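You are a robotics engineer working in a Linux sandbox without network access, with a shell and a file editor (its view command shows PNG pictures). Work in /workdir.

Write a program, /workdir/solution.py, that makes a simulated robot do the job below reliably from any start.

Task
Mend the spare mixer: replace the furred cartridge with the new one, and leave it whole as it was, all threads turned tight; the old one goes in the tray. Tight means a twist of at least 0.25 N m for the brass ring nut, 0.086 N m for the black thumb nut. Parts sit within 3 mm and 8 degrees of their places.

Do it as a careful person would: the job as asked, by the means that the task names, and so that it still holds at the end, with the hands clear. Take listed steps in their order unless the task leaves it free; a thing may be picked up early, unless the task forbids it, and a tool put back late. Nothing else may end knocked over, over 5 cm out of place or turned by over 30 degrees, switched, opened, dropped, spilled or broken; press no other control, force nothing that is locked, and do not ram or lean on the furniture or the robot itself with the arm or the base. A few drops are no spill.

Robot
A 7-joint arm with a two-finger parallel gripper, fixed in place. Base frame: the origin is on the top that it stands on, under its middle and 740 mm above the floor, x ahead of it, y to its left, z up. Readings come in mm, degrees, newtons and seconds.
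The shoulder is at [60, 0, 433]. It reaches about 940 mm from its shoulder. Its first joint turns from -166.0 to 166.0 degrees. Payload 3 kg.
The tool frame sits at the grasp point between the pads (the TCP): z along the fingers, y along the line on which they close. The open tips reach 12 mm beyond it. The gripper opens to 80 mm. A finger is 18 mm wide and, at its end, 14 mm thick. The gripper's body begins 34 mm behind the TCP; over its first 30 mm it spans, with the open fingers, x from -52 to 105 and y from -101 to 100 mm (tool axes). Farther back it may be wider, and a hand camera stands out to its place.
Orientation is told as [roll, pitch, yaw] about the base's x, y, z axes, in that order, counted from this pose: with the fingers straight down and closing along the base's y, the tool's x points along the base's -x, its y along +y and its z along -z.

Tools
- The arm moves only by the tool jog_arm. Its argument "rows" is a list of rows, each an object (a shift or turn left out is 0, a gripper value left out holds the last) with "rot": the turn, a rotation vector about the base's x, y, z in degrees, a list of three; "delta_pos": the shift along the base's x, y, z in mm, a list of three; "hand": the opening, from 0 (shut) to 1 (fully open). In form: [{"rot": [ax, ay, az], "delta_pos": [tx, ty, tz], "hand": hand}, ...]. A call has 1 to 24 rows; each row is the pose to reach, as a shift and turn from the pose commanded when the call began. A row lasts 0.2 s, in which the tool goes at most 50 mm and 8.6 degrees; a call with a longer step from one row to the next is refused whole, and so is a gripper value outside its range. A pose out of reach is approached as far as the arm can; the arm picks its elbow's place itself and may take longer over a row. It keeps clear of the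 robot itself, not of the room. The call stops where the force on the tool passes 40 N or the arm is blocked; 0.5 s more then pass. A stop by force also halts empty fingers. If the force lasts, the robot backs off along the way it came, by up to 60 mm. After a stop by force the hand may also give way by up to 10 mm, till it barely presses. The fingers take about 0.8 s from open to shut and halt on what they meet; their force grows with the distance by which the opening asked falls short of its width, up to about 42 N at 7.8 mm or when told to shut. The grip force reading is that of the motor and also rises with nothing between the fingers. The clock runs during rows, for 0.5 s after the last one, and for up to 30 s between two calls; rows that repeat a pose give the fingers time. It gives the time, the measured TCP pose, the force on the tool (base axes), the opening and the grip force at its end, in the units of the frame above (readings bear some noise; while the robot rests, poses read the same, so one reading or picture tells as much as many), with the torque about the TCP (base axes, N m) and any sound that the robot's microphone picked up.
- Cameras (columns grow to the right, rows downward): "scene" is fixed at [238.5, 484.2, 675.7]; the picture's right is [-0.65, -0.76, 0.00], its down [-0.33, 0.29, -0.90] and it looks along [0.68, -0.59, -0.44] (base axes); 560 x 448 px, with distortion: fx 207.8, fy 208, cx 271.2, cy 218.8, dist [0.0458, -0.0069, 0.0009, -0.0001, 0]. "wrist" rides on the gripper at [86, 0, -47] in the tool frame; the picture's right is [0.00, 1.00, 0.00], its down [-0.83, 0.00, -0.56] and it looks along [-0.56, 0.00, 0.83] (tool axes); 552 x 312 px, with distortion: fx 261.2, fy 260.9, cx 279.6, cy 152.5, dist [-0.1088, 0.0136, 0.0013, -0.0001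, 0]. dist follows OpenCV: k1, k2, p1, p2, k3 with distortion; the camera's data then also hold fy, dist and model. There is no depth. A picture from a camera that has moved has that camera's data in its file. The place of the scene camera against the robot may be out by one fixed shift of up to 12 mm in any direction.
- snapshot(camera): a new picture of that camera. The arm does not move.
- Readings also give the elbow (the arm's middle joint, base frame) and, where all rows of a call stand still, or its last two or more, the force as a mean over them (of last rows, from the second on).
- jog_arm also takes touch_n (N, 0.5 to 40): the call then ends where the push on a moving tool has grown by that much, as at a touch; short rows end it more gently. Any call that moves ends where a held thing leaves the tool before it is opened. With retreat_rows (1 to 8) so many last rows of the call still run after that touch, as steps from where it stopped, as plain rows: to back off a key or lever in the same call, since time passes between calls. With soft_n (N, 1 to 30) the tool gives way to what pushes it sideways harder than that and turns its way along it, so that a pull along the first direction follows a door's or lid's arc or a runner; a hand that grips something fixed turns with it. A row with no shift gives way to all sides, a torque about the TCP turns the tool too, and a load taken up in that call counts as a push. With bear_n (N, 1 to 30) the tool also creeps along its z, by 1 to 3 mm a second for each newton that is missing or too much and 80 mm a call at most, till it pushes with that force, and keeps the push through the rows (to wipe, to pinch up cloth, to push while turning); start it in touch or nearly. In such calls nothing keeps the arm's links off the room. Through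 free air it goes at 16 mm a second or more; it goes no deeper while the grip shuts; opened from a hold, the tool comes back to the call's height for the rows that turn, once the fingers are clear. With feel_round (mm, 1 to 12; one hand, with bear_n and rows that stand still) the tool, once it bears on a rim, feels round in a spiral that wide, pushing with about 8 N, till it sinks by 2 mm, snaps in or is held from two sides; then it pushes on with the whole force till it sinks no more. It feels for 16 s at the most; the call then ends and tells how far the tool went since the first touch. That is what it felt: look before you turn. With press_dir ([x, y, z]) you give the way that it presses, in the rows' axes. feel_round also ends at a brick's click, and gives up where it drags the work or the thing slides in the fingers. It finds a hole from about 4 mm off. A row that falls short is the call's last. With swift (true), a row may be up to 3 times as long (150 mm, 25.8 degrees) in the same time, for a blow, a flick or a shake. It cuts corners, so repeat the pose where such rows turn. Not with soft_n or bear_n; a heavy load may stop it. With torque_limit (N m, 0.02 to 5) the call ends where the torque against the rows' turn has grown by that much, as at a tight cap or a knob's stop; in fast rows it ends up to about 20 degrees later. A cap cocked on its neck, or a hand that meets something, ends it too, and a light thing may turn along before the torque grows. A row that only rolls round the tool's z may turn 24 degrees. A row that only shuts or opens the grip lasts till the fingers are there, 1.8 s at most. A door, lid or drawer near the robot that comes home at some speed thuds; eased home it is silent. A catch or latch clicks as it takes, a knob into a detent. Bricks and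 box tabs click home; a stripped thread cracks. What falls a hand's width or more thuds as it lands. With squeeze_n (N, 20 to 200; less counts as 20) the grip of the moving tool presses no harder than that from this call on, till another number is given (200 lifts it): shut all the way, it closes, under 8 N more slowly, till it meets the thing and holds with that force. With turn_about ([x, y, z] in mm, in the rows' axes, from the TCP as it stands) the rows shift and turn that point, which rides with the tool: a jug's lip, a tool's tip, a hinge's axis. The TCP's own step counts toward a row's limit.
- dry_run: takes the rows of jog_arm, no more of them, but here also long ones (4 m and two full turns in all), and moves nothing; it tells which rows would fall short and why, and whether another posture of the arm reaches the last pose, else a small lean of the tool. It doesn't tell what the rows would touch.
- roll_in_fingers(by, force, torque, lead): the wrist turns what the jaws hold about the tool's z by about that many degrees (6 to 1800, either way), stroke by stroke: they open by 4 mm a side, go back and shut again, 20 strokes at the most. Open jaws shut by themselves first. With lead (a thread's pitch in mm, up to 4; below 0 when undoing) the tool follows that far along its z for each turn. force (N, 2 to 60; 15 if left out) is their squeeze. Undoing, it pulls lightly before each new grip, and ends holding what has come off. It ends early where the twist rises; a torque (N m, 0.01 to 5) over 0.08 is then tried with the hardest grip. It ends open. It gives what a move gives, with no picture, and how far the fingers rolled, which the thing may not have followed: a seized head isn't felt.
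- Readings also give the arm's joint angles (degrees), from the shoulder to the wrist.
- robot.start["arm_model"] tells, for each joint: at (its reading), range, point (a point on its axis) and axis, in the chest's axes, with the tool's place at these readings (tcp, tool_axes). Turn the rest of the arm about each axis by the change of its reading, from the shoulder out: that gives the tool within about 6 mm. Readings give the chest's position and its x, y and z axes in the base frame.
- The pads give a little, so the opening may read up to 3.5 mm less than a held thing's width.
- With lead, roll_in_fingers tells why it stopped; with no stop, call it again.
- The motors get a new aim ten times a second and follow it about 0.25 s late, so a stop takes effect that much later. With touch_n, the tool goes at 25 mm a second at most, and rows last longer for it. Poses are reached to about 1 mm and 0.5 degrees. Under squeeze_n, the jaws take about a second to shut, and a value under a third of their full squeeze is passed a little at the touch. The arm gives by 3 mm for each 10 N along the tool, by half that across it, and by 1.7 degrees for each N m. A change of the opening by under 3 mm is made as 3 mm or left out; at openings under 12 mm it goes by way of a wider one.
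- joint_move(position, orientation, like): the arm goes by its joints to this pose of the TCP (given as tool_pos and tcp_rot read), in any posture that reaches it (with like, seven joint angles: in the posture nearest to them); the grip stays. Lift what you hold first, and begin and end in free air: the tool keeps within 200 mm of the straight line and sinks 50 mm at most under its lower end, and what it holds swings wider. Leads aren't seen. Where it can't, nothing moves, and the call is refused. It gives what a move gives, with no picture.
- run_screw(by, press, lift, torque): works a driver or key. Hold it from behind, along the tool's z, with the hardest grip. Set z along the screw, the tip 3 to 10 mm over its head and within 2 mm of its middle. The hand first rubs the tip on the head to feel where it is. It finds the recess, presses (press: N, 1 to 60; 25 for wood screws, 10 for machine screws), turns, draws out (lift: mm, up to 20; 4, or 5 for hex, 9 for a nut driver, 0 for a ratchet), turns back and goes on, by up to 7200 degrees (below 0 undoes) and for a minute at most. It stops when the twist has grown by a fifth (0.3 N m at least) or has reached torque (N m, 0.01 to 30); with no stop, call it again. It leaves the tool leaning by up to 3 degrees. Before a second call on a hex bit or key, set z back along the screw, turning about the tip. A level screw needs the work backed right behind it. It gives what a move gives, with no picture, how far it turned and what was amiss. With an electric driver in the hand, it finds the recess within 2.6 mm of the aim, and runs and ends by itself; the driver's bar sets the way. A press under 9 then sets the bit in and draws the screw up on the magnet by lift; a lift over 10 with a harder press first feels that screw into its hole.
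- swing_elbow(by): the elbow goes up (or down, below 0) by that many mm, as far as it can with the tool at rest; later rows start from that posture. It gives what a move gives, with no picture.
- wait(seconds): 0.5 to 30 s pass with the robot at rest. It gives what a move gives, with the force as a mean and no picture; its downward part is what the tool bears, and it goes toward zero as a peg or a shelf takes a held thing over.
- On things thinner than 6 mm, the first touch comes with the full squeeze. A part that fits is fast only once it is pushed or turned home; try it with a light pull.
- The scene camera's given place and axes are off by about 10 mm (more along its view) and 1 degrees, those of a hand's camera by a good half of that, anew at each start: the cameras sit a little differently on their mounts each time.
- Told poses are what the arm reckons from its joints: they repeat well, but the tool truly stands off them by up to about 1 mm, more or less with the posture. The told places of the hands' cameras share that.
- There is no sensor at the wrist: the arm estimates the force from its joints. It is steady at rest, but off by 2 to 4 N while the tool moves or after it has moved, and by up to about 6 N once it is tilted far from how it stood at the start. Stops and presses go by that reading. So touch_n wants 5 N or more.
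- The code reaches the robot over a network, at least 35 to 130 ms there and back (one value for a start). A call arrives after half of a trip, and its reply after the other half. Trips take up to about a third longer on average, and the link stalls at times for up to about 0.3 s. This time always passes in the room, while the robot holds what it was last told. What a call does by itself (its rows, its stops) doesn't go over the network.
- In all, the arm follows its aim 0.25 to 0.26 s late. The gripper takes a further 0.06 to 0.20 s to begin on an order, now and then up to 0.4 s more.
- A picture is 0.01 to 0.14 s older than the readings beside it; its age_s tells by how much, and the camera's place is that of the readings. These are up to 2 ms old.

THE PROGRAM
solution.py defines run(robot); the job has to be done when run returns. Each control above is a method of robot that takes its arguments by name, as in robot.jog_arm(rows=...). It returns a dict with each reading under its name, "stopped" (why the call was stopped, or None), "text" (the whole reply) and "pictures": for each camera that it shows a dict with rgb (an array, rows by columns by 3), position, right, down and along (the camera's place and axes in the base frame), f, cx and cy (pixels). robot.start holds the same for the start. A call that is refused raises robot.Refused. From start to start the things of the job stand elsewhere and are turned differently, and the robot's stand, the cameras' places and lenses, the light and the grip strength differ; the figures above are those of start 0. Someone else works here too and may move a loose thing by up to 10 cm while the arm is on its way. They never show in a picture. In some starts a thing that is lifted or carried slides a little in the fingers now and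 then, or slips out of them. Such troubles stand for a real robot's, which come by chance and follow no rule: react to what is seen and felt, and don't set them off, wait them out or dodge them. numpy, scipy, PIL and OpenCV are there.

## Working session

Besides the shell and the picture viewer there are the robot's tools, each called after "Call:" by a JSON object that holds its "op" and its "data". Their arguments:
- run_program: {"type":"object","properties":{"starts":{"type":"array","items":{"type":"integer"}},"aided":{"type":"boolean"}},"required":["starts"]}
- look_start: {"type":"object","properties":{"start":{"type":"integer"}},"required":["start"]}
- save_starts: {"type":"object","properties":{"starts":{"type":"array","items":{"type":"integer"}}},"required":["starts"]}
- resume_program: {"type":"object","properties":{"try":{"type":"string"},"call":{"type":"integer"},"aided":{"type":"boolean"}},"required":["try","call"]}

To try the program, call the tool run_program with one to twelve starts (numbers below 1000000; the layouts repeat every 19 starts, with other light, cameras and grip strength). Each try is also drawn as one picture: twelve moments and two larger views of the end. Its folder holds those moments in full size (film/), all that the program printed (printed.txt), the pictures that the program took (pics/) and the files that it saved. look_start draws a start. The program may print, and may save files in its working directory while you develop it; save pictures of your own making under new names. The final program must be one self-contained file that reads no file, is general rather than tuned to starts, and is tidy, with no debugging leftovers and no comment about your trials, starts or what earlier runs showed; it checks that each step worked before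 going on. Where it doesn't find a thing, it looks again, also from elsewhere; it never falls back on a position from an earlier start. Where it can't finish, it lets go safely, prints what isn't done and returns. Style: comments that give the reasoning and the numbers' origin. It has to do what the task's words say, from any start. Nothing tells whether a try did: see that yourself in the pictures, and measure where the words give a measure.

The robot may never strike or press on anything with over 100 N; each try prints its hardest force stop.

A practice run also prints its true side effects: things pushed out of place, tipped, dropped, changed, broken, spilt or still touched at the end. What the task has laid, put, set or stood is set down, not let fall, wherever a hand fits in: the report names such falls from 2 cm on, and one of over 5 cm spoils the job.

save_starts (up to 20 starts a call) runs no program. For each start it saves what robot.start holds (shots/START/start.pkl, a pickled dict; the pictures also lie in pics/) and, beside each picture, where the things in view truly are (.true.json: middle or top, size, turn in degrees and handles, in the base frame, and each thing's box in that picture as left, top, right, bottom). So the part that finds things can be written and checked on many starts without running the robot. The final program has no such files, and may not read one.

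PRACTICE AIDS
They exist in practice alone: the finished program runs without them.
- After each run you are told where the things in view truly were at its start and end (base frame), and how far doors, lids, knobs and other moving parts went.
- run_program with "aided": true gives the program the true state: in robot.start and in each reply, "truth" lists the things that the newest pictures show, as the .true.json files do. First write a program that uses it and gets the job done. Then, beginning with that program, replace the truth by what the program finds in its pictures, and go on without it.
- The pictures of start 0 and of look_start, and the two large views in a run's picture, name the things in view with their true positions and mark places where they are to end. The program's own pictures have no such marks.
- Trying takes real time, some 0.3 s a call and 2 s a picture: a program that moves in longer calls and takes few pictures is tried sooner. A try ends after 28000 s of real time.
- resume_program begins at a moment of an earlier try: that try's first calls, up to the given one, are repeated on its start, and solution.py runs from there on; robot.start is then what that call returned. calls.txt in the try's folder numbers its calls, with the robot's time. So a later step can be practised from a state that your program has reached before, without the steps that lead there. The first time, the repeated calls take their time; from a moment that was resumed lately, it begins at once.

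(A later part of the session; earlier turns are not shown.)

Call:
{"op": "run_program", "data": {"starts": [47,50,53,55,57,58,59,60,63,64,65,67], "aided": true}}

```text
start 47: the program ran to its end; ended at 775 s after 438 calls; force stops 0; side effects: none; picture: runs/019_start47/film.png
truly, at the start (base frame, mm): new cartridge middle [137.0, 584.0, 50.0], turned -155.0 degrees; chrome tap lever middle [140.0, 453.0, 161.0], turned 90.0 degrees; chrome collar middle [140.0, 420.0, 127.0], turned 90.0 degrees; black thumb nut middle [140.0, 420.0, 174.0], turned 90.0 degrees; tray top [140.0, 695.0, 14.0], turned 90.0 degrees; tap leaflet middle [-243.0, 429.0, 133.0], turned 75.0 degrees; spare mixer middle [140.0, 451.0, 67.0], turned 90.0 degrees
truly, at the end (base frame, mm): chrome tap lever middle [141.0, 455.0, 161.0], turned 90.0 degrees; chrome collar middle [141.0, 421.0, 127.0], turned 90.0 degrees; black thumb nut middle [141.0, 421.0, 174.0], turned 159.0 degrees; furred cartridge middle [138.0, 695.0, 54.0], turned 90.0 degrees; tray top [140.0, 695.0, 14.0], turned 90.0 degrees; spare mixer middle [141.0, 452.0, 67.0], turned 90.0 degrees; tap parts board middle [140.0, 450.0, 5.0], turned 90.0 degrees; tray middle [140.0, 695.0, 24.0], turned 90.0 degrees; tap leaflet middle [-243.0, 429.0, 133.0], turned 75.0 degrees
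Setback: the ring nut has slipped out of the fingers.
The mixer is mended.
438 775s END cpu 60.16

start 50: the program ran to its end; ended at 716 s after 410 calls; force stops 0; side effects: none; picture: runs/019_start50/film.png
truly, at the start (base frame, mm): new cartridge middle [439.0, 595.0, 16.0], turned 86.0 degrees; chrome tap lever middle [290.0, 453.0, 161.0], turned 90.0 degrees; chrome collar middle [290.0, 420.0, 127.0], turned 90.0 degrees; black thumb nut middle [290.0, 420.0, 174.0], turned 90.0 degrees; tray top [310.0, 694.0, 14.0], turned -23.0 degrees; spare mixer middle [290.0, 451.0, 67.0], turned 90.0 degrees; tap leaflet middle [-105.0, 557.0, 133.0], turned 89.0 degrees; tap parts board middle [290.0, 450.0, 5.0], turned 90.0 degrees
truly, at the end (base frame, mm): chrome tap lever middle [290.0, 454.0, 161.0], turned 90.0 degrees; chrome collar middle [290.0, 420.0, 127.0], turned 90.0 degrees; black thumb nut middle [290.0, 420.0, 174.0], turned -151.0 degrees; furred cartridge middle [312.0, 694.0, 54.0], turned 60.0 degrees; tray top [310.0, 694.0, 14.0], turned -23.0 degrees; spare mixer middle [290.0, 451.0, 67.0], turned 90.0 degrees; tap parts board middle [290.0, 450.0, 5.0], turned 90.0 degrees; tray middle [310.0, 694.0, 24.0], turned -23.0 degrees
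The mixer is mended.
410 716s END cpu 41.16

start 53: the program ran to its end; ended at 723 s after 413 calls; force stops 0; side effects: none; picture: runs/019_start53/film.png
truly, at the start (base frame, mm): new cartridge middle [678.0, 136.0, 50.0], turned -9.0 degrees; chrome tap lever middle [526.0, 116.0, 161.0], turned 45.0 degrees; chrome collar middle [502.0, 92.0, 127.0], turned 45.0 degrees; black thumb nut middle [502.0, 92.0, 174.0], turned 45.0 degrees; tray top [696.0, 287.0, 14.0], turned 45.0 degrees; spare mixer middle [524.0, 114.0, 67.0], turned 45.0 degrees
truly, at the end (base frame, mm): chrome tap lever middle [527.0, 116.0, 161.0], turned 44.0 degrees; chrome collar middle [502.0, 92.0, 127.0], turned 45.0 degrees; black thumb nut middle [502.0, 92.0, 174.0], turned 168.0 degrees; furred cartridge middle [697.0, 288.0, 54.0], turned 45.0 degrees; tray top [697.0, 287.0, 14.0], turned 45.0 degrees; spare mixer middle [524.0, 114.0, 67.0], turned 45.0 degrees; tap parts board middle [523.0, 113.0, 5.0], turned 45.0 degrees; tray middle [697.0, 287.0, 24.0], turned 45.0 degrees; tap leaflet middle [288.0, 371.0, 133.0], turned 21.0 degrees
Setback: the lever sits askew in the fingers.
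The mixer is mended.
413 723s END cpu 54.70

start 55: the program ran to its end; ended at 722 s after 429 calls; force stops 0; side effects: none; picture: runs/019_start55/film.png
truly, at the start (base frame, mm): new cartridge middle [359.0, 694.0, 40.0], turned 148.0 degrees; chrome tap lever middle [240.0, 503.0, 161.0], turned 90.0 degrees; chrome collar middle [240.0, 470.0, 127.0], turned 90.0 degrees; black thumb nut middle [240.0, 470.0, 174.0], turned 90.0 degrees; tray top [240.0, 745.0, 14.0], turned 90.0 degrees; spare mixer middle [240.0, 501.0, 67.0], turned 90.0 degrees; tap parts board middle [240.0, 500.0, 5.0], turned 90.0 degrees; tap leaflet middle [-44.0, 538.0, 133.0], turned 98.0 degrees
truly, at the end (base frame, mm): chrome tap lever middle [241.0, 505.0, 161.0], turned 89.0 degrees; chrome collar middle [240.0, 471.0, 127.0], turned 90.0 degrees; black thumb nut middle [240.0, 471.0, 174.0], turned -173.0 degrees; furred cartridge middle [239.0, 746.0, 54.0], turned 90.0 degrees; tray top [240.0, 745.0, 14.0], turned 90.0 degrees; spare mixer middle [240.0, 502.0, 67.0], turned 90.0 degrees; tap parts board middle [240.0, 500.0, 5.0], turned 90.0 degrees; tap leaflet middle [-44.0, 538.0, 133.0], turned 98.0 degrees; tray middle [240.0, 745.0, 24.0], turned 90.0 degrees
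Setback: the ring nut has slipped out of the fingers.
The mixer is mended.
429 722s END cpu 40.27

start 57: the program ran to its end; ended at 632 s after 378 calls; force stops 0; side effects: none; picture: runs/019_start57/film.png
truly, at the start (base frame, mm): new cartridge middle [655.0, 203.0, 40.0], turned 30.0 degrees; chrome tap lever middle [490.0, 222.0, 161.0], turned 45.0 degrees; chrome collar middle [467.0, 198.0, 127.0], turned 45.0 degrees; black thumb nut middle [467.0, 198.0, 174.0], turned 45.0 degrees; tray top [661.0, 393.0, 14.0], turned 45.0 degrees
truly, at the end (base frame, mm): chrome tap lever middle [490.0, 223.0, 161.0], turned 45.0 degrees; chrome collar middle [466.0, 198.0, 127.0], turned 45.0 degrees; black thumb nut middle [466.0, 198.0, 174.0], turned 140.0 degrees; furred cartridge middle [661.0, 393.0, 54.0], turned 44.0 degrees; tray top [661.0, 393.0, 14.0], turned 45.0 degrees; spare mixer middle [489.0, 221.0, 67.0], turned 45.0 degrees; tap parts board middle [488.0, 219.0, 5.0], turned 45.0 degrees; tray middle [661.0, 393.0, 24.0], turned 45.0 degrees; tap leaflet middle [159.0, 384.0, 133.0], turned 30.0 degrees
The mixer is mended.
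378 632s END cpu 33.80

start 58: the program ran to its end; ended at 722 s after 422 calls; force stops 0; side effects: none; picture: runs/019_start58/film.png
truly, at the start (base frame, mm): new cartridge middle [441.0, 551.0, 17.0], turned 97.0 degrees; chrome tap lever middle [290.0, 453.0, 161.0], turned 90.0 degrees; chrome collar middle [290.0, 420.0, 127.0], turned 90.0 degrees; black thumb nut middle [290.0, 420.0, 174.0], turned 90.0 degrees; tray top [290.0, 695.0, 14.0], turned 90.0 degrees; tap leaflet middle [9.0, 550.0, 133.0], turned 89.0 degrees
truly, at the end (base frame, mm): chrome tap lever middle [290.0, 454.0, 161.0], turned 91.0 degrees; chrome collar middle [290.0, 420.0, 127.0], turned 90.0 degrees; black thumb nut middle [290.0, 420.0, 174.0], turned 177.0 degrees; furred cartridge middle [288.0, 695.0, 54.0], turned 90.0 degrees; tray top [290.0, 695.0, 14.0], turned 90.0 degrees; spare mixer middle [290.0, 451.0, 67.0], turned 90.0 degrees; tap parts board middle [290.0, 450.0, 5.0], turned 90.0 degrees; tap leaflet middle [9.0, 550.0, 133.0], turned 89.0 degrees; tray middle [290.0, 695.0, 24.0], turned 90.0 degrees
Setback: the ring nut isn't where it was.
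The mixer is mended.
422 722s END cpu 48.59

start 59: the program ran to its end; ended at 656 s after 385 calls; force stops 0; side effects: none; picture: runs/019_start59/film.png
truly, at the start (base frame, mm): new cartridge middle [361.0, 598.0, 40.0], turned 49.0 degrees; chrome tap lever middle [240.0, 503.0, 161.0], turned 90.0 degrees; chrome collar middle [240.0, 470.0, 127.0], turned 90.0 degrees; black thumb nut middle [240.0, 470.0, 174.0], turned 90.0 degrees; tray top [240.0, 745.0, 14.0], turned 90.0 degrees; tap leaflet middle [-146.0, 555.0, 133.0], turned 103.0 degrees
truly, at the end (base frame, mm): chrome tap lever middle [240.0, 504.0, 161.0], turned 91.0 degrees; chrome collar middle [240.0, 470.0, 127.0], turned 90.0 degrees; black thumb nut middle [240.0, 470.0, 174.0], turned -172.0 degrees; furred cartridge middle [239.0, 747.0, 54.0], turned 90.0 degrees; tray top [240.0, 745.0, 14.0], turned 90.0 degrees; spare mixer middle [241.0, 501.0, 67.0], turned 90.0 degrees; tap parts board middle [240.0, 500.0, 5.0], turned 90.0 degrees; tray middle [240.0, 745.0, 24.0], turned 90.0 degrees
The mixer is mended.
385 656s END cpu 34.06

start 60: the program ran to its end; ended at 734 s after 428 calls; force stops 0; side effects: none; picture: runs/019_start60/film.png
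truly, at the start (base frame, mm): new cartridge middle [426.0, 528.0, 40.0], turned 115.0 degrees; chrome tap lever middle [290.0, 403.0, 161.0], turned 90.0 degrees; chrome collar middle [290.0, 370.0, 127.0], turned 90.0 degrees; black thumb nut middle [290.0, 370.0, 174.0], turned 90.0 degrees; tray top [290.0, 645.0, 14.0], turned 90.0 degrees; tap leaflet middle [-61.0, 491.0, 133.0], turned 80.0 degrees; spare mixer middle [290.0, 401.0, 67.0], turned 90.0 degrees
truly, at the end (base frame, mm): new cartridge middle [290.0, 372.0, 135.0], turned 90.0 degrees; chrome tap lever middle [290.0, 404.0, 160.0], turned 90.0 degrees; chrome collar middle [290.0, 370.0, 127.0], turned 89.0 degrees; black thumb nut middle [322.0, 305.0, 19.0], turned 180.0 degrees; furred cartridge middle [289.0, 645.0, 54.0], turned 90.0 degrees; tray top [290.0, 645.0, 14.0], turned 90.0 degrees; spare mixer middle [290.0, 402.0, 67.0], turned 90.0 degrees; tap parts board middle [290.0, 400.0, 5.0], turned 90.0 degrees; tray middle [290.0, 645.0, 24.0], turned 90.0 degrees; tap leaflet middle [-61.0, 491.0, 133.0], turned 80.0 degrees
Setback: the new cartridge has slipped out of the fingers.
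Setback: the lever has slipped out of the fingers.
Setback: the thumb nut has slipped out of the fingers.
 File "solution.py", line 1064, in locate
    pose = None if part is MIXER else self.examine(part, at_height(last, 25))
                                      ~~~~~~~~~~~~^^^^^^^^^^^^^^^^^^^^^^^^^^^
  File "solution.py", line 1041, in examine
    point, pose = pose.out(part.middle), self.grounded(part, pose, views)
                  ^^^^^^^^
AttributeError: 'NoneType' object has no attribute 'out'

428 734s END cpu 70.35

start 63: the program ran to its end; ended at 628 s after 383 calls; force stops 1, the hardest at 40 N; side effects: none; picture: runs/019_start63/film.png
truly, at the start (base frame, mm): new cartridge middle [345.0, 637.0, 50.0], turned 27.0 degrees; chrome tap lever middle [340.0, 503.0, 161.0], turned 90.0 degrees; chrome collar middle [340.0, 470.0, 127.0], turned 90.0 degrees; black thumb nut middle [340.0, 470.0, 174.0], turned 90.0 degrees; tray top [340.0, 745.0, 14.0], turned 90.0 degrees; tap leaflet middle [65.0, 443.0, 133.0], turned 94.0 degrees
truly, at the end (base frame, mm): chrome tap lever middle [340.0, 504.0, 161.0], turned 90.0 degrees; chrome collar middle [340.0, 470.0, 127.0], turned 90.0 degrees; black thumb nut middle [340.0, 470.0, 174.0], turned -148.0 degrees; furred cartridge middle [316.0, 747.0, 54.0], turned 90.0 degrees; tray top [340.0, 745.0, 14.0], turned 90.0 degrees; spare mixer middle [340.0, 501.0, 67.0], turned 90.0 degrees; tap parts board middle [340.0, 500.0, 5.0], turned 90.0 degrees; tap leaflet middle [65.0, 443.0, 133.0], turned 94.0 degrees; tray middle [340.0, 745.0, 24.0], turned 90.0 degrees
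The mixer is mended.
383 628s END cpu 33.30

start 64: the program ran to its end; ended at 648 s after 387 calls; force stops 0; side effects: none; picture: runs/019_start64/film.png
truly, at the start (base frame, mm): new cartridge middle [252.0, 637.0, 50.0], turned 29.0 degrees; chrome tap lever middle [190.0, 503.0, 161.0], turned 90.0 degrees; chrome collar middle [190.0, 470.0, 127.0], turned 90.0 degrees; black thumb nut middle [190.0, 470.0, 174.0], turned 90.0 degrees; tray top [190.0, 745.0, 14.0], turned 90.0 degrees; spare mixer middle [190.0, 501.0, 67.0], turned 90.0 degrees; tap parts board middle [190.0, 500.0, 5.0], turned 90.0 degrees
truly, at the end (base frame, mm): chrome tap lever middle [190.0, 504.0, 161.0], turned 91.0 degrees; chrome collar middle [190.0, 470.0, 127.0], turned 90.0 degrees; black thumb nut middle [190.0, 470.0, 174.0], turned -170.0 degrees; furred cartridge middle [189.0, 746.0, 54.0], turned 90.0 degrees; tray top [190.0, 745.0, 14.0], turned 90.0 degrees; spare mixer middle [190.0, 501.0, 67.0], turned 90.0 degrees; tap parts board middle [190.0, 500.0, 5.0], turned 90.0 degrees; tray middle [190.0, 745.0, 24.0], turned 90.0 degrees
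The mixer is mended.
387 648s END cpu 33.22

start 65: the program ran to its end; ended at 629 s after 385 calls; force stops 0; side effects: none; picture: runs/019_start65/film.png
truly, at the start (base frame, mm): new cartridge middle [471.0, 541.0, 40.0], turned 86.0 degrees; chrome tap lever middle [340.0, 453.0, 161.0], turned 90.0 degrees; chrome collar middle [340.0, 420.0, 127.0], turned 90.0 degrees; black thumb nut middle [340.0, 420.0, 174.0], turned 90.0 degrees; tray top [340.0, 695.0, 14.0], turned 90.0 degrees; tap leaflet middle [0.0, 563.0, 133.0], turned 82.0 degrees
truly, at the end (base frame, mm): chrome tap lever middle [340.0, 454.0, 161.0], turned 91.0 degrees; chrome collar middle [340.0, 420.0, 127.0], turned 90.0 degrees; black thumb nut middle [340.0, 420.0, 174.0], turned -157.0 degrees; furred cartridge middle [339.0, 695.0, 54.0], turned 90.0 degrees; tray top [340.0, 695.0, 14.0], turned 90.0 degrees; spare mixer middle [340.0, 451.0, 67.0], turned 90.0 degrees; tap parts board middle [340.0, 450.0, 5.0], turned 90.0 degrees; tray middle [340.0, 695.0, 24.0], turned 90.0 degrees; tap leaflet middle [0.0, 563.0, 133.0], turned 82.0 degrees
The mixer is mended.
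385 628s END cpu 35.82

start 67: the program ran to its end; ended at 652 s after 400 calls; force stops 0; side effects: none; picture: runs/019_start67/film.png
truly, at the start (base frame, mm): new cartridge middle [722.0, 277.0, 40.0], turned 62.0 degrees; chrome tap lever middle [490.0, 222.0, 161.0], turned 45.0 degrees; chrome collar middle [467.0, 198.0, 127.0], turned 45.0 degrees; black thumb nut middle [467.0, 198.0, 174.0], turned 45.0 degrees; tray top [661.0, 393.0, 14.0], turned 45.0 degrees; spare mixer middle [489.0, 220.0, 67.0], turned 45.0 degrees; tap parts board middle [488.0, 219.0, 5.0], turned 45.0 degrees; tap leaflet middle [258.0, 314.0, 133.0], turned 54.0 degrees
truly, at the end (base frame, mm): chrome tap lever middle [491.0, 223.0, 161.0], turned 46.0 degrees; chrome collar middle [467.0, 198.0, 127.0], turned 45.0 degrees; black thumb nut middle [467.0, 198.0, 174.0], turned 142.0 degrees; furred cartridge middle [661.0, 394.0, 54.0], turned 45.0 degrees; tray top [661.0, 393.0, 14.0], turned 45.0 degrees; spare mixer middle [489.0, 220.0, 67.0], turned 45.0 degrees; tap parts board middle [488.0, 219.0, 5.0], turned 45.0 degrees; tap leaflet middle [258.0, 314.0, 133.0], turned 54.0 degrees; tray middle [661.0, 393.0, 24.0], turned 45.0 degrees
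The mixer is mended.
400 652s END cpu 33.94
```

```bash
cd /workdir && wc -l src/*.py dev/*.py && ls runs | tail -15
```

```text
   174 src/a_head.py
    88 src/b_models.py
   184 src/c_fit.py
   195 src/d_find.py
   182 src/e_arm.py
   104 src/f_bench.py
   408 src/g_hand.py
   343 src/h_job.py
    63 dev/base.py
     9 dev/build.py
     9 dev/c.py
    24 dev/e1.py
    25 dev/e2.py
    43 dev/e3.py
    27 dev/e4.py
    27 dev/e5.py
    28 dev/e6.py
    16 dev/e7.py
    12 dev/e8.py
    16 dev/e9.py
     9 dev/ed.py
     7 dev/fake.py
    11 dev/g1.py
    17 dev/g10.py
    18 dev/g2.py
    12 dev/g3.py
     8 dev/g4.py
    37 dev/g5.py
    12 dev/g6.py
     7 dev/g7.py
    18 dev/g8.py
    12 dev/g9.py
    62 dev/geo.py
     7 dev/h1.py
    16 dev/h2.py
    11 dev/h3.py
    14 dev/h4.py
    18 dev/h5.py
    10 dev/h6.py
    14 dev/h7.py
     9 dev/h8.py
    15 dev/h9.py
     9 dev/i1.py
     7 dev/i2.py
    12 dev/i3.py
    10 dev/i4.py
    20 dev/i5.py
     4 dev/i6.py
    14 dev/i7.py
    13 dev/i8.py
     8 dev/i9.py
    24 dev/j1.py
    13 dev/j2.py
    11 dev/j3.py
    17 dev/lay.py
    18 dev/mont.py
     5 dev/q.py
     4 dev/s.py
    18 dev/top.py
    56 dev/wrap.py
     9 dev/z.py
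  2593 total
018_start58
018_start61
018_start62
019_start47
019_start50
019_start53
019_start55
019_start57
019_start58
019_start59
019_start60
019_start63
019_start64
019_start65
019_start67
```

```bash
cd /workdir && cat src/a_head.py src/b_models.py src/c_fit.py
```

```text
"""Replace the cartridge of a single-lever mixer.

The mixer is taken apart from the top (thumb nut, lever, collar, ring nut), the
furred cartridge goes into the tray, and it is built up again round the new one
as its leaflet says: red lug in notch, collar clicks on, lever over spout.

Things are found by fitting the edges of simple solid models to the pictures of
the hand camera. Lengths are in mm, angles in degrees, forces in N.
"""
import contextlib
import copy
import itertools
import operator

import cv2
import numpy as np
from scipy import ndimage
from scipy.spatial.transform import Rotation

X, Y, Z = np.eye(3)
SHOULDER = np.array([60.0, 0, 433])
first, second = operator.itemgetter(0), operator.itemgetter(1)


class Trouble(Exception):
    """The job can't be finished."""


class Setback(Exception):
    """A step went wrong, but may be tried again."""


# ------------------------------------------------------------------ geometry

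def turn(vector):
    """Rotation matrix of a rotation vector."""
    return Rotation.from_rotvec(vector, degrees=True).as_matrix()


def turn_vector(matrix):
    return Rotation.from_matrix(matrix).as_rotvec(degrees=True)


def wrap(angle):
    return (angle + 180) % 360 - 180


def heading(vector):
    return float(np.degrees(np.arctan2(vector[1], vector[0])))


def towards(angle):
    return np.array([np.cos(np.radians(angle)), np.sin(np.radians(angle)), 0.0])


def at_height(point, z):
    return np.array([point[0], point[1], z], float)


def apart(a, b):
    """Distance between two points as seen from above."""
    return float(np.hypot(a[0] - b[0], a[1] - b[1]))


class Pose:
    """A frame: origin p, axes in the columns of R."""

    def __init__(self, p=(0, 0, 0), R=None):
        self.p = np.array(p, float)
        self.R = np.eye(3) if R is None else np.array(R, float)

    def __matmul__(self, other):
        return Pose(self.p + self.R @ other.p, self.R @ other.R)

    def inverse(self):
        return Pose(-self.R.T @ self.p, self.R.T)

    def out(self, points):
        """Points of this frame, told in the outer one."""
        return np.asarray(points) @ self.R.T + self.p

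    def into(self, points):
        return (np.asarray(points) - self.p) @ self.R

    @property
    def yaw(self):
        return heading(self.R[:, 0])

    @property
    def tilt(self):
        return float(np.degrees(np.arccos(np.clip(self.R[2, 2], -1, 1))))


def upright(point, yaw=0.0):
    return Pose(point, turn(Z * yaw))


class Round:
    """A turned solid about z, given by its (height, radius) corners from foot to top.

    bore and hollow are the radii of the holes in its top face and its foot face.
    """

    def __init__(self, *corners, bore=0.0, hollow=0.0, pose=None):
        self.z, self.r = np.array(corners, float).T
        self.rims = [(z, r) for z, r in (*corners, (self.z[-1], bore), (self.z[0], hollow)) if r]
        self.pose = pose or Pose()

    def holds(self, points):
        q = self.pose.into(points)
        radius = np.interp(q[..., 2], self.z, self.r, left=0, right=0)
        return np.hypot(q[..., 0], q[..., 1]) < radius - 0.15

    def edges(self, eye, pitch):
        """Points on its rims and on its outline as seen from eye, and their directions."""
        eye = self.pose.into(eye)
        points, ways = [], []
        for z, r in self.rims:
            a = np.linspace(0, 2 * np.pi, max(6, int(2 * np.pi * r / pitch)), endpoint=False)
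            points.append(np.c_[r * np.cos(a), r * np.sin(a), np.full(len(a), z)])
            ways.append(np.c_[-np.sin(a), np.cos(a), np.zeros(len(a))])
        for z0, z1, r0, r1 in zip(self.z, self.z[1:], self.r, self.r[1:]):
            if z1 - z0 < 2:
                continue
            # The line of sight grazes a cone where it touches the cone's circle at eye level.
            graze = (r0 + (r1 - r0) * (eye[2] - z0) / (z1 - z0)) / max(np.hypot(*eye[:2]), 1e-6)
            if abs(graze) < 1:
                for side in (-1, 1):
                    way = towards(heading(eye) + side * np.degrees(np.arccos(graze)))
                    line, along = points_along(r0 * way + z0 * Z, r1 * way + z1 * Z, pitch)
                    points.append(line)
                    ways.append(along)
        return self.pose.out(np.vstack(points)), np.vstack(ways) @ self.pose.R.T


class Block:
    """A box between two corners; blunt is how much of each level edge's end is rounded off."""

    def __init__(self, low, high, blunt=0.0, pose=None):
        self.low, self.high = np.array(low, float), np.array(high, float)
        self.blunt = blunt
        self.pose = pose or Pose()

    def holds(self, points):
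        q = self.pose.into(points)
        return np.all((q > self.low + 0.15) & (q < self.high - 0.15), axis=-1)

    def distance(self, points):
        """How far the nearest of these points is from it."""
        q = self.pose.into(points)
        outside = np.maximum(np.maximum(self.low - q, q - self.high), 0)
        return np.sqrt(np.einsum("ij,ij->i", outside, outside).min(initial=1e6))

    @property
    def corners(self):
        return self.pose.out(np.where(list(np.ndindex(2, 2, 2)), self.high, self.low))

    def edges(self, eye, pitch):
        lines = []
        for axis in range(2 if self.blunt else 3):
            for corner in np.ndindex(2, 2, 2):
                if not corner[axis]:
                    a = np.where(corner, self.high, self.low)
                    b = a.copy()
                    a[axis], b[axis] = self.low[axis] + self.blunt, self.high[axis] - self.blunt
                    lines.append(points_along(a, b, pitch))
        points, ways = (np.vstack(part) for part in zip(*lines))
        return self.pose.out(points), ways @ self.pose.R.T


def points_along(a, b, pitch):
    length = np.linalg.norm(b - a)
    n = max(1, int(length / pitch))
    return a + np.outer((np.arange(n) + 0.5) / n, b - a), np.tile((b - a) / length, (n, 1))


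# ---------------------------------------------------------------- the things
# Sizes are measured from pictures. The mixer's frame has its origin on the table under
# the axis of the body and x along the spout; a part's frame has it in the part's foot.

def lifted(solids, z):
    """The same solids, z higher."""
    solids = [copy.copy(solid) for solid in solids]
    for solid in solids:
        solid.pose = Pose(Z * z) @ solid.pose
    return solids


BOARD_TOP = 10.0
BOARD = Block((-260, -100, 0), (320, 100, BOARD_TOP), blunt=8)
BODY = [Block((-53.4, -59.1, BOARD_TOP), (104.9, 59.1, 34.6), blunt=3),
        Round((34.6, 29.2), (36, 27.2), (113.3, 27.3)),
        Round((20, 11.2), (117.4, 11.2), pose=Pose(Z * 67.2, turn(Y * 78.5)))]
NECK = Round((113.3, 20.8), (124.8, 20.8), bore=18.4)
TRAY_FLOOR = 4.0


def hull_points(solids):
    """Points along the solids' edges and down their round sides."""
    points = [solid.edges(1e3 * towards(yaw), 6)[0] for solid in solids for yaw in (0, 45, 90, 135)]
    return np.unique(np.vstack(points).round(1), axis=0)


class Part:
    """A loose thing. Its first solid is its bulk.

    colour names its paint (see View.paint) and seat the height of its foot in the mixer.
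    The fingers take it with the TCP grip above its foot and then read width. ways are
    the hand's yaws against the part in which they can. shape is what to look for, if
    not all of its solids.
    """

    def __init__(self, name, colour, solids, seat=0.0, grip=0.0, width=0.0, ways=range(0, 360, 30), shape=None):
        self.name, self.colour, self.solids = name, colour, solids
        self.seat, self.grip, self.width, self.ways = seat, grip, width, ways
        self.shape = shape or solids
        self.points, self.bulk = hull_points(solids), solids[0].edges(1e3 * X, 1)[0]
        self.middle = ((self.bulk.min(0) + self.bulk.max(0)) / 2).round(1)
        self.radius = np.ptp(self.bulk[:, :2], axis=0).min() / 2
        self.span = np.linalg.norm(self.points - self.middle, axis=1).max()

    def resting(self, attitude, spot):
        """Its pose in this attitude with its middle over spot and its lowest point at spot's height."""
        return Pose(at_height(spot - attitude @ self.middle, spot[2] - np.min(self.points @ attitude[2])),
                    attitude)


CARTRIDGE = [Round((0, 17.3), (35.7, 17.3)), Round((35.7, 12.7), (47.8, 12.7)), Round((67.4, 2.4), (80, 2.4))]
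STEM = Block((-4.6, -4, 47.8), (4.6, 4, 67.4))
LUG = Block((16.8, -2.7, 21), (20.6, 2.7, 31.5))

STUD_TIP = 175.0
LOWEST = STUD_TIP - 34 + 0.2        # of the TCP over the stud, since the palm is 34 mm behind it

THUMB_NUT = Part("thumb nut", "black", [Round((0, 9.1), (12.7, 9.1), (14.1, 7.6), hollow=3)],
                 seat=167.2, grip=13.6, width=17)
LEVER = Part("lever", "chrome",
             [Round((0, 19.9), (17.3, 19.9), (21.6, 16.2), bore=2.7, hollow=4.8),
              Block((18, -8.1, -4), (87.5, 8.1, 0), pose=Pose(Z * 13.3, turn(Y * -10.2)))],
             seat=146, grip=14, width=39.4, ways=(0, 20, 40, 140, 160, 180, 200, 220, 320, 340))
COLLAR = Part("collar", "chrome", [Round((0, 27.3), (22.7, 27.3), (28.7, 21.7), bore=13.5, hollow=25)],
              seat=113.3, grip=22, width=52.1)
RING_NUT = Part("ring nut", "brass", [Round((0, 23.9), (16, 23.9), bore=13.1, hollow=21)],
                seat=116.6, grip=21, width=45.7)
OLD, NEW = (Part(name, colour, CARTRIDGE + [STEM, LUG], seat=95, grip=62, width=8.5,
                 ways=(90, -90, 0, 180), shape=CARTRIDGE + [Round((47.8, 5), (67.4, 5))])
            for name, colour in (("furred cartridge", "fur"), ("new cartridge", "deep blue")))
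TRAY = Part("tray", "red", [Block((-38, -64.4, 4.3), (38, 64.4, 27.6), blunt=12), Block((-25, -50, 0), (25, 50, 5))])
MIXER = Part("mixer", "slate", BODY + [NECK], shape=BODY)
WHOLE = BODY + [solid for part in (COLLAR, LEVER, THUMB_NUT) for solid in lifted(part.solids, part.seat)]


def entry(part):
    """The height at which a part's foot meets the mixer: the neck for a cartridge, else the stud."""
    return NECK.z[-1] if LUG in part.solids else STUD_TIP


def finger_solids(opening):
    half = opening / 2
    boxes = [((-10, -0.5, -10), (10, 15, 13)), ((-12, 8, -22), (12, 24, -10)), ((-12, 14, -40), (12, 32, -22))]
    return [Block(*np.sort([(x, side * (half + y), z) for x, y, z in box], axis=0))
            for box in boxes for side in (-1, 1)]


# -------------------------------------------------------------------- seeing

class View:
    """One picture. For the hand camera, mount is its pose in the tool frame.

    grey is the colour that a grey thing as light as the board has in it; till the board
    has been seen, that of warm room light is taken.
    """

    def __init__(self, picture, tool=None, mount=None, opening=0.0, grey=None):
        self.grey = np.array([86.0, 78, 70]) if grey is None else grey
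        self.rgb = picture["rgb"].astype(np.float32)
        self.soft = cv2.GaussianBlur(self.rgb, (0, 0), 0.7)
        self.size = np.array(self.rgb.shape[1::-1])
        self.focal = np.array([picture["f"], picture.get("fy", picture["f"])])
        self.middle = np.array([picture["cx"], picture["cy"]])
        self.dist = np.array(picture.get("dist", np.zeros(5)), float)
        told = Pose(picture["position"], Rotation.from_matrix(
            np.c_[picture["right"], picture["down"], picture["along"]]).as_matrix())
        self.tool = tool or Pose()
        self.mount = mount or self.tool.inverse() @ told
        self.fingers = finger_solids(opening) if tool else []

    @property
    def camera(self):
        return self.tool @ self.mount

    def project(self, points, camera=None):
        q = (camera or self.camera).into(points)
        depth = np.maximum(q[..., 2], 1.0)
        x, y = np.clip(q[..., 0] / depth, -3, 3), np.clip(q[..., 1] / depth, -3, 3)
        k1, k2, p1, p2, k3 = self.dist
        rr = np.minimum(x * x + y * y, 4.0)      # the lens polynomial folds back far outside
        gain = 1 + rr * (k1 + rr * (k2 + rr * k3))
        u = x * gain + 2 * p1 * x * y + p2 * (rr + 2 * x * x)
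        v = y * gain + p1 * (rr + 2 * y * y) + 2 * p2 * x * y
        return np.stack([u, v], -1) * self.focal + self.middle

    def on_level(self, pixels, z):
        """Where the rays through these pixels meet the level z."""
        lens = np.array([[self.focal[0], 0, self.middle[0]],
                         [0, self.focal[1], self.middle[1]], [0, 0, 1]])
        flat = cv2.undistortPointsIter(np.array(pixels, float).reshape(-1, 1, 2), lens, self.dist,
                                       None, None, (cv2.TERM_CRITERIA_COUNT, 30, 0))[:, 0]
        camera = self.camera
        rays = np.c_[flat, np.ones(len(flat))] @ camera.R.T
        return camera.p + rays * ((z - camera.p[2]) / np.minimum(rays[:, 2:], -1e-3))

    def frames(self, pixels, border=3):
        return np.all((pixels >= border) & (pixels <= self.size - 1 - border), axis=-1)

    def sample(self, pixels, image=None):
        image = self.soft if image is None else image
        where = [pixels[..., 1], pixels[..., 0]]
        return np.stack([ndimage.map_coordinates(layer, where, order=1, mode="nearest")
                         for layer in np.atleast_3d(image).transpose(2, 0, 1)], -1)

    def paint(self, name):
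        """How much each pixel has this colour, 0 to 1. Logs of colour ratios don't change with shade."""
        tone = np.log((self.soft + 4) / self.grey)
        light = tone[..., 1]
        red, blue = tone[..., 0] - light, tone[..., 2] - light
        # The ramps lie between the measured (red, blue) of look-alikes: board (-0.25, 0.27),
        # new cartridge (-0.5, 0.5, less in glare), wood (0.2, -0.2), brass (0.2, -1), tray
        # and lug (0.9, 0), fur (0.07, -0.18), plinth (-0.05, 0.07), chrome and black (0, 0).
        plain = (np.abs(blue - red), 0.28, 0.14)
        ramps = {
            "blue": [(blue - red, 0.2, 0.32)],
            "deep blue": [(blue - red, 0.57, 0.75)],
            "wood": [(red - blue, 0.15, 0.25), (np.abs(red + blue), 0.4, 0.25)],
            "brass": [(red + blue, -0.25, -0.5)],
            "red": [(red + blue, 0.15, 0.45), (red, 0.15, 0.35)],
            "fur": [(red + blue, -0.03, -0.09), (red - blue, 0.5, 0.35), (red - blue, 0.05, 0.15)],
            "slate": [(np.abs(blue - red - 0.12), 0.16, 0.08), (light, 0.5, 0.25)],
            "chrome": [plain, (light, -0.2, 0.1)],
            "black": [plain, (light, 0.7, -0.5)],       # its top shines
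        }[name]
        paint = np.prod([np.clip((value - none) / (full - none), 0, 1) for value, none, full in ramps],
                        axis=0, dtype=np.float32)
        return np.maximum(paint, self.paint("blue") / 5) if name == "deep blue" else paint

    def sees(self, points, things=()):
        """Which points are in the picture and not behind a finger or one of the (solids, pose)."""
        seen = self.frames(self.project(points))
        eye = self.camera.p
        for finger in self.fingers:
            a, b = self.tool.into(points), self.tool.into(eye)
            t = np.sort([(side - a) / (b - a + 1e-9) for side in (finger.low, finger.high)], axis=0)
            seen &= np.maximum(t[0].max(-1), 0) > np.minimum(t[1].min(-1), 1)
        if things and seen.any():
            rays = eye - points[seen]
            rays /= np.linalg.norm(rays, axis=1, keepdims=True)
            walk = points[seen, None] + rays[:, None] * np.geomspace(1, 220, 40)[:, None]
            clear = np.ones(len(rays), bool)
            for solids, pose in things:
                local = pose.into(walk)
                for solid in solids:
                    clear &= ~solid.holds(local).any(1)
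            seen[seen] = clear
        return seen

    def shows(self, points, paint):
        """Which points are in sight and have this paint."""
        return self.sees(points) & (self.sample(self.project(points), paint)[..., 0] > 0.5)

    def outline(self, solids, pose, others=(), pixels_apart=3.0):
        """A thing's visible edges: points in its own frame, their pixels, and normals there."""
        eye = pose.into(self.camera.p)
        points, ways = [], []
        for solid in solids:
            far = np.linalg.norm(solid.edges(eye, 1e3)[0].mean(0) - eye)
            found = solid.edges(eye, pixels_apart * far / self.focal[0])
            points.append(found[0])
            ways.append(found[1])
        points, ways = np.vstack(points), np.vstack(ways)
        seen = self.sees(pose.out(points), [(solids, pose), *others])
        points, ways = points[seen], ways[seen]
        pixels = self.project(pose.out(points))
        along = self.project(pose.out(points + 0.1 * ways)) - pixels
        along /= np.linalg.norm(along, axis=1, keepdims=True) + 1e-12
        return points, pixels, along[:, ::-1] * (1, -1)

    def nearest_edges(self, pixels, normals, reach):
        """How far along each normal the best colour step lies, and a weight of 0 to 1 for it."""
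        steps = np.arange(-reach - 1, reach + 1.25, 0.5)
        line = pixels[:, None] + normals[:, None] * steps[:, None]
        side = normals[:, None, ::-1] * (1, -1)
        colours = (self.sample(line - side) + self.sample(line) + self.sample(line + side)) / 3
        slope = np.linalg.norm(colours[:, 3:] - colours[:, :-3], axis=-1) / 1.5
        steps = (steps[3:] + steps[:-3]) / 2
        inner = slope[:, 1:-1]
        peaks = (inner >= slope[:, :-2]) & (inner >= slope[:, 2:])
        # A near edge counts for more than a strong one: reflections on chrome are strong too.
        merit = peaks * inner / (inner + 8) * np.exp(-(steps[1:-1] / reach) ** 2)
        rows, best = np.arange(len(pixels)), merit.argmax(1) + 1
        a, b, c = slope[rows, best - 1], slope[rows, best], slope[rows, best + 1]
        offsets = steps[best] + 0.25 * np.clip((a - c) / np.minimum(a - 2 * b + c, -1e-6), -1, 1)
        # Grain alone gives slopes of up to about 2 grey levels a pixel.
        return offsets, np.clip((b - 2) / 5, 0, 1) * (merit.max(1) > 0)


def fit_edges(views, solids, place, spread, reaches, others=(), mount=None):
    """Fit a model's edges to the pictures.

    place(x) gives the model's pose for the unknowns x, which start at 0 and are
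    expected within spread; mount(x), if given, the camera's. reaches are the search
    widths in pixels, round by round. Gives x and the share of the model's visible
    edges that then lie on an edge of the pictures.
    """
    spread = np.array(spread, float)
    x = np.zeros(len(spread))

    def misses(x, matches):
        pose = place(x)
        return np.concatenate([
            np.sum((view.project(pose.out(points), mount and view.tool @ mount(x)) - found) * normals, 1)
            for view, points, found, normals in matches])

    for reach in reaches:
        matches, weights = [], []
        for view in views:
            if mount:
                view.mount = mount(x)
            points, pixels, normals = view.outline(solids, place(x), others)
            offsets, weight = view.nearest_edges(pixels, normals, reach)
            matches.append((view, points, pixels + normals * offsets[:, None], normals))
            weights.append(weight)
        weights = np.concatenate(weights)
        if len(weights) < 12:
            return x, 0.0
        miss = misses(x, matches)
        slopes = np.stack([(misses(x + step, matches) - miss) / 0.01
                           for step in 0.01 * np.eye(len(x))], 1)
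        change = np.zeros(len(x))
        for scale in np.geomspace(reach, max(0.4, reach / 5), 6):
            trust = weights / (1 + ((miss + slopes @ change) / scale) ** 2) ** 2
            change = -np.linalg.solve(slopes.T @ (slopes * trust[:, None]) + np.diag(spread ** -2),
                                      slopes.T @ (trust * miss) + x / spread ** 2)
        x = x + change
    # Real edges are rounded, which puts them up to 0.6 mm off the model's.
    slack = max(0.8, 0.6 * views[-1].focal[0] / np.linalg.norm(views[-1].camera.p - place(x).p))
    return x, float(np.mean(np.minimum(1, 2 * weights) * (np.abs(miss + slopes @ change) < slack)))
```

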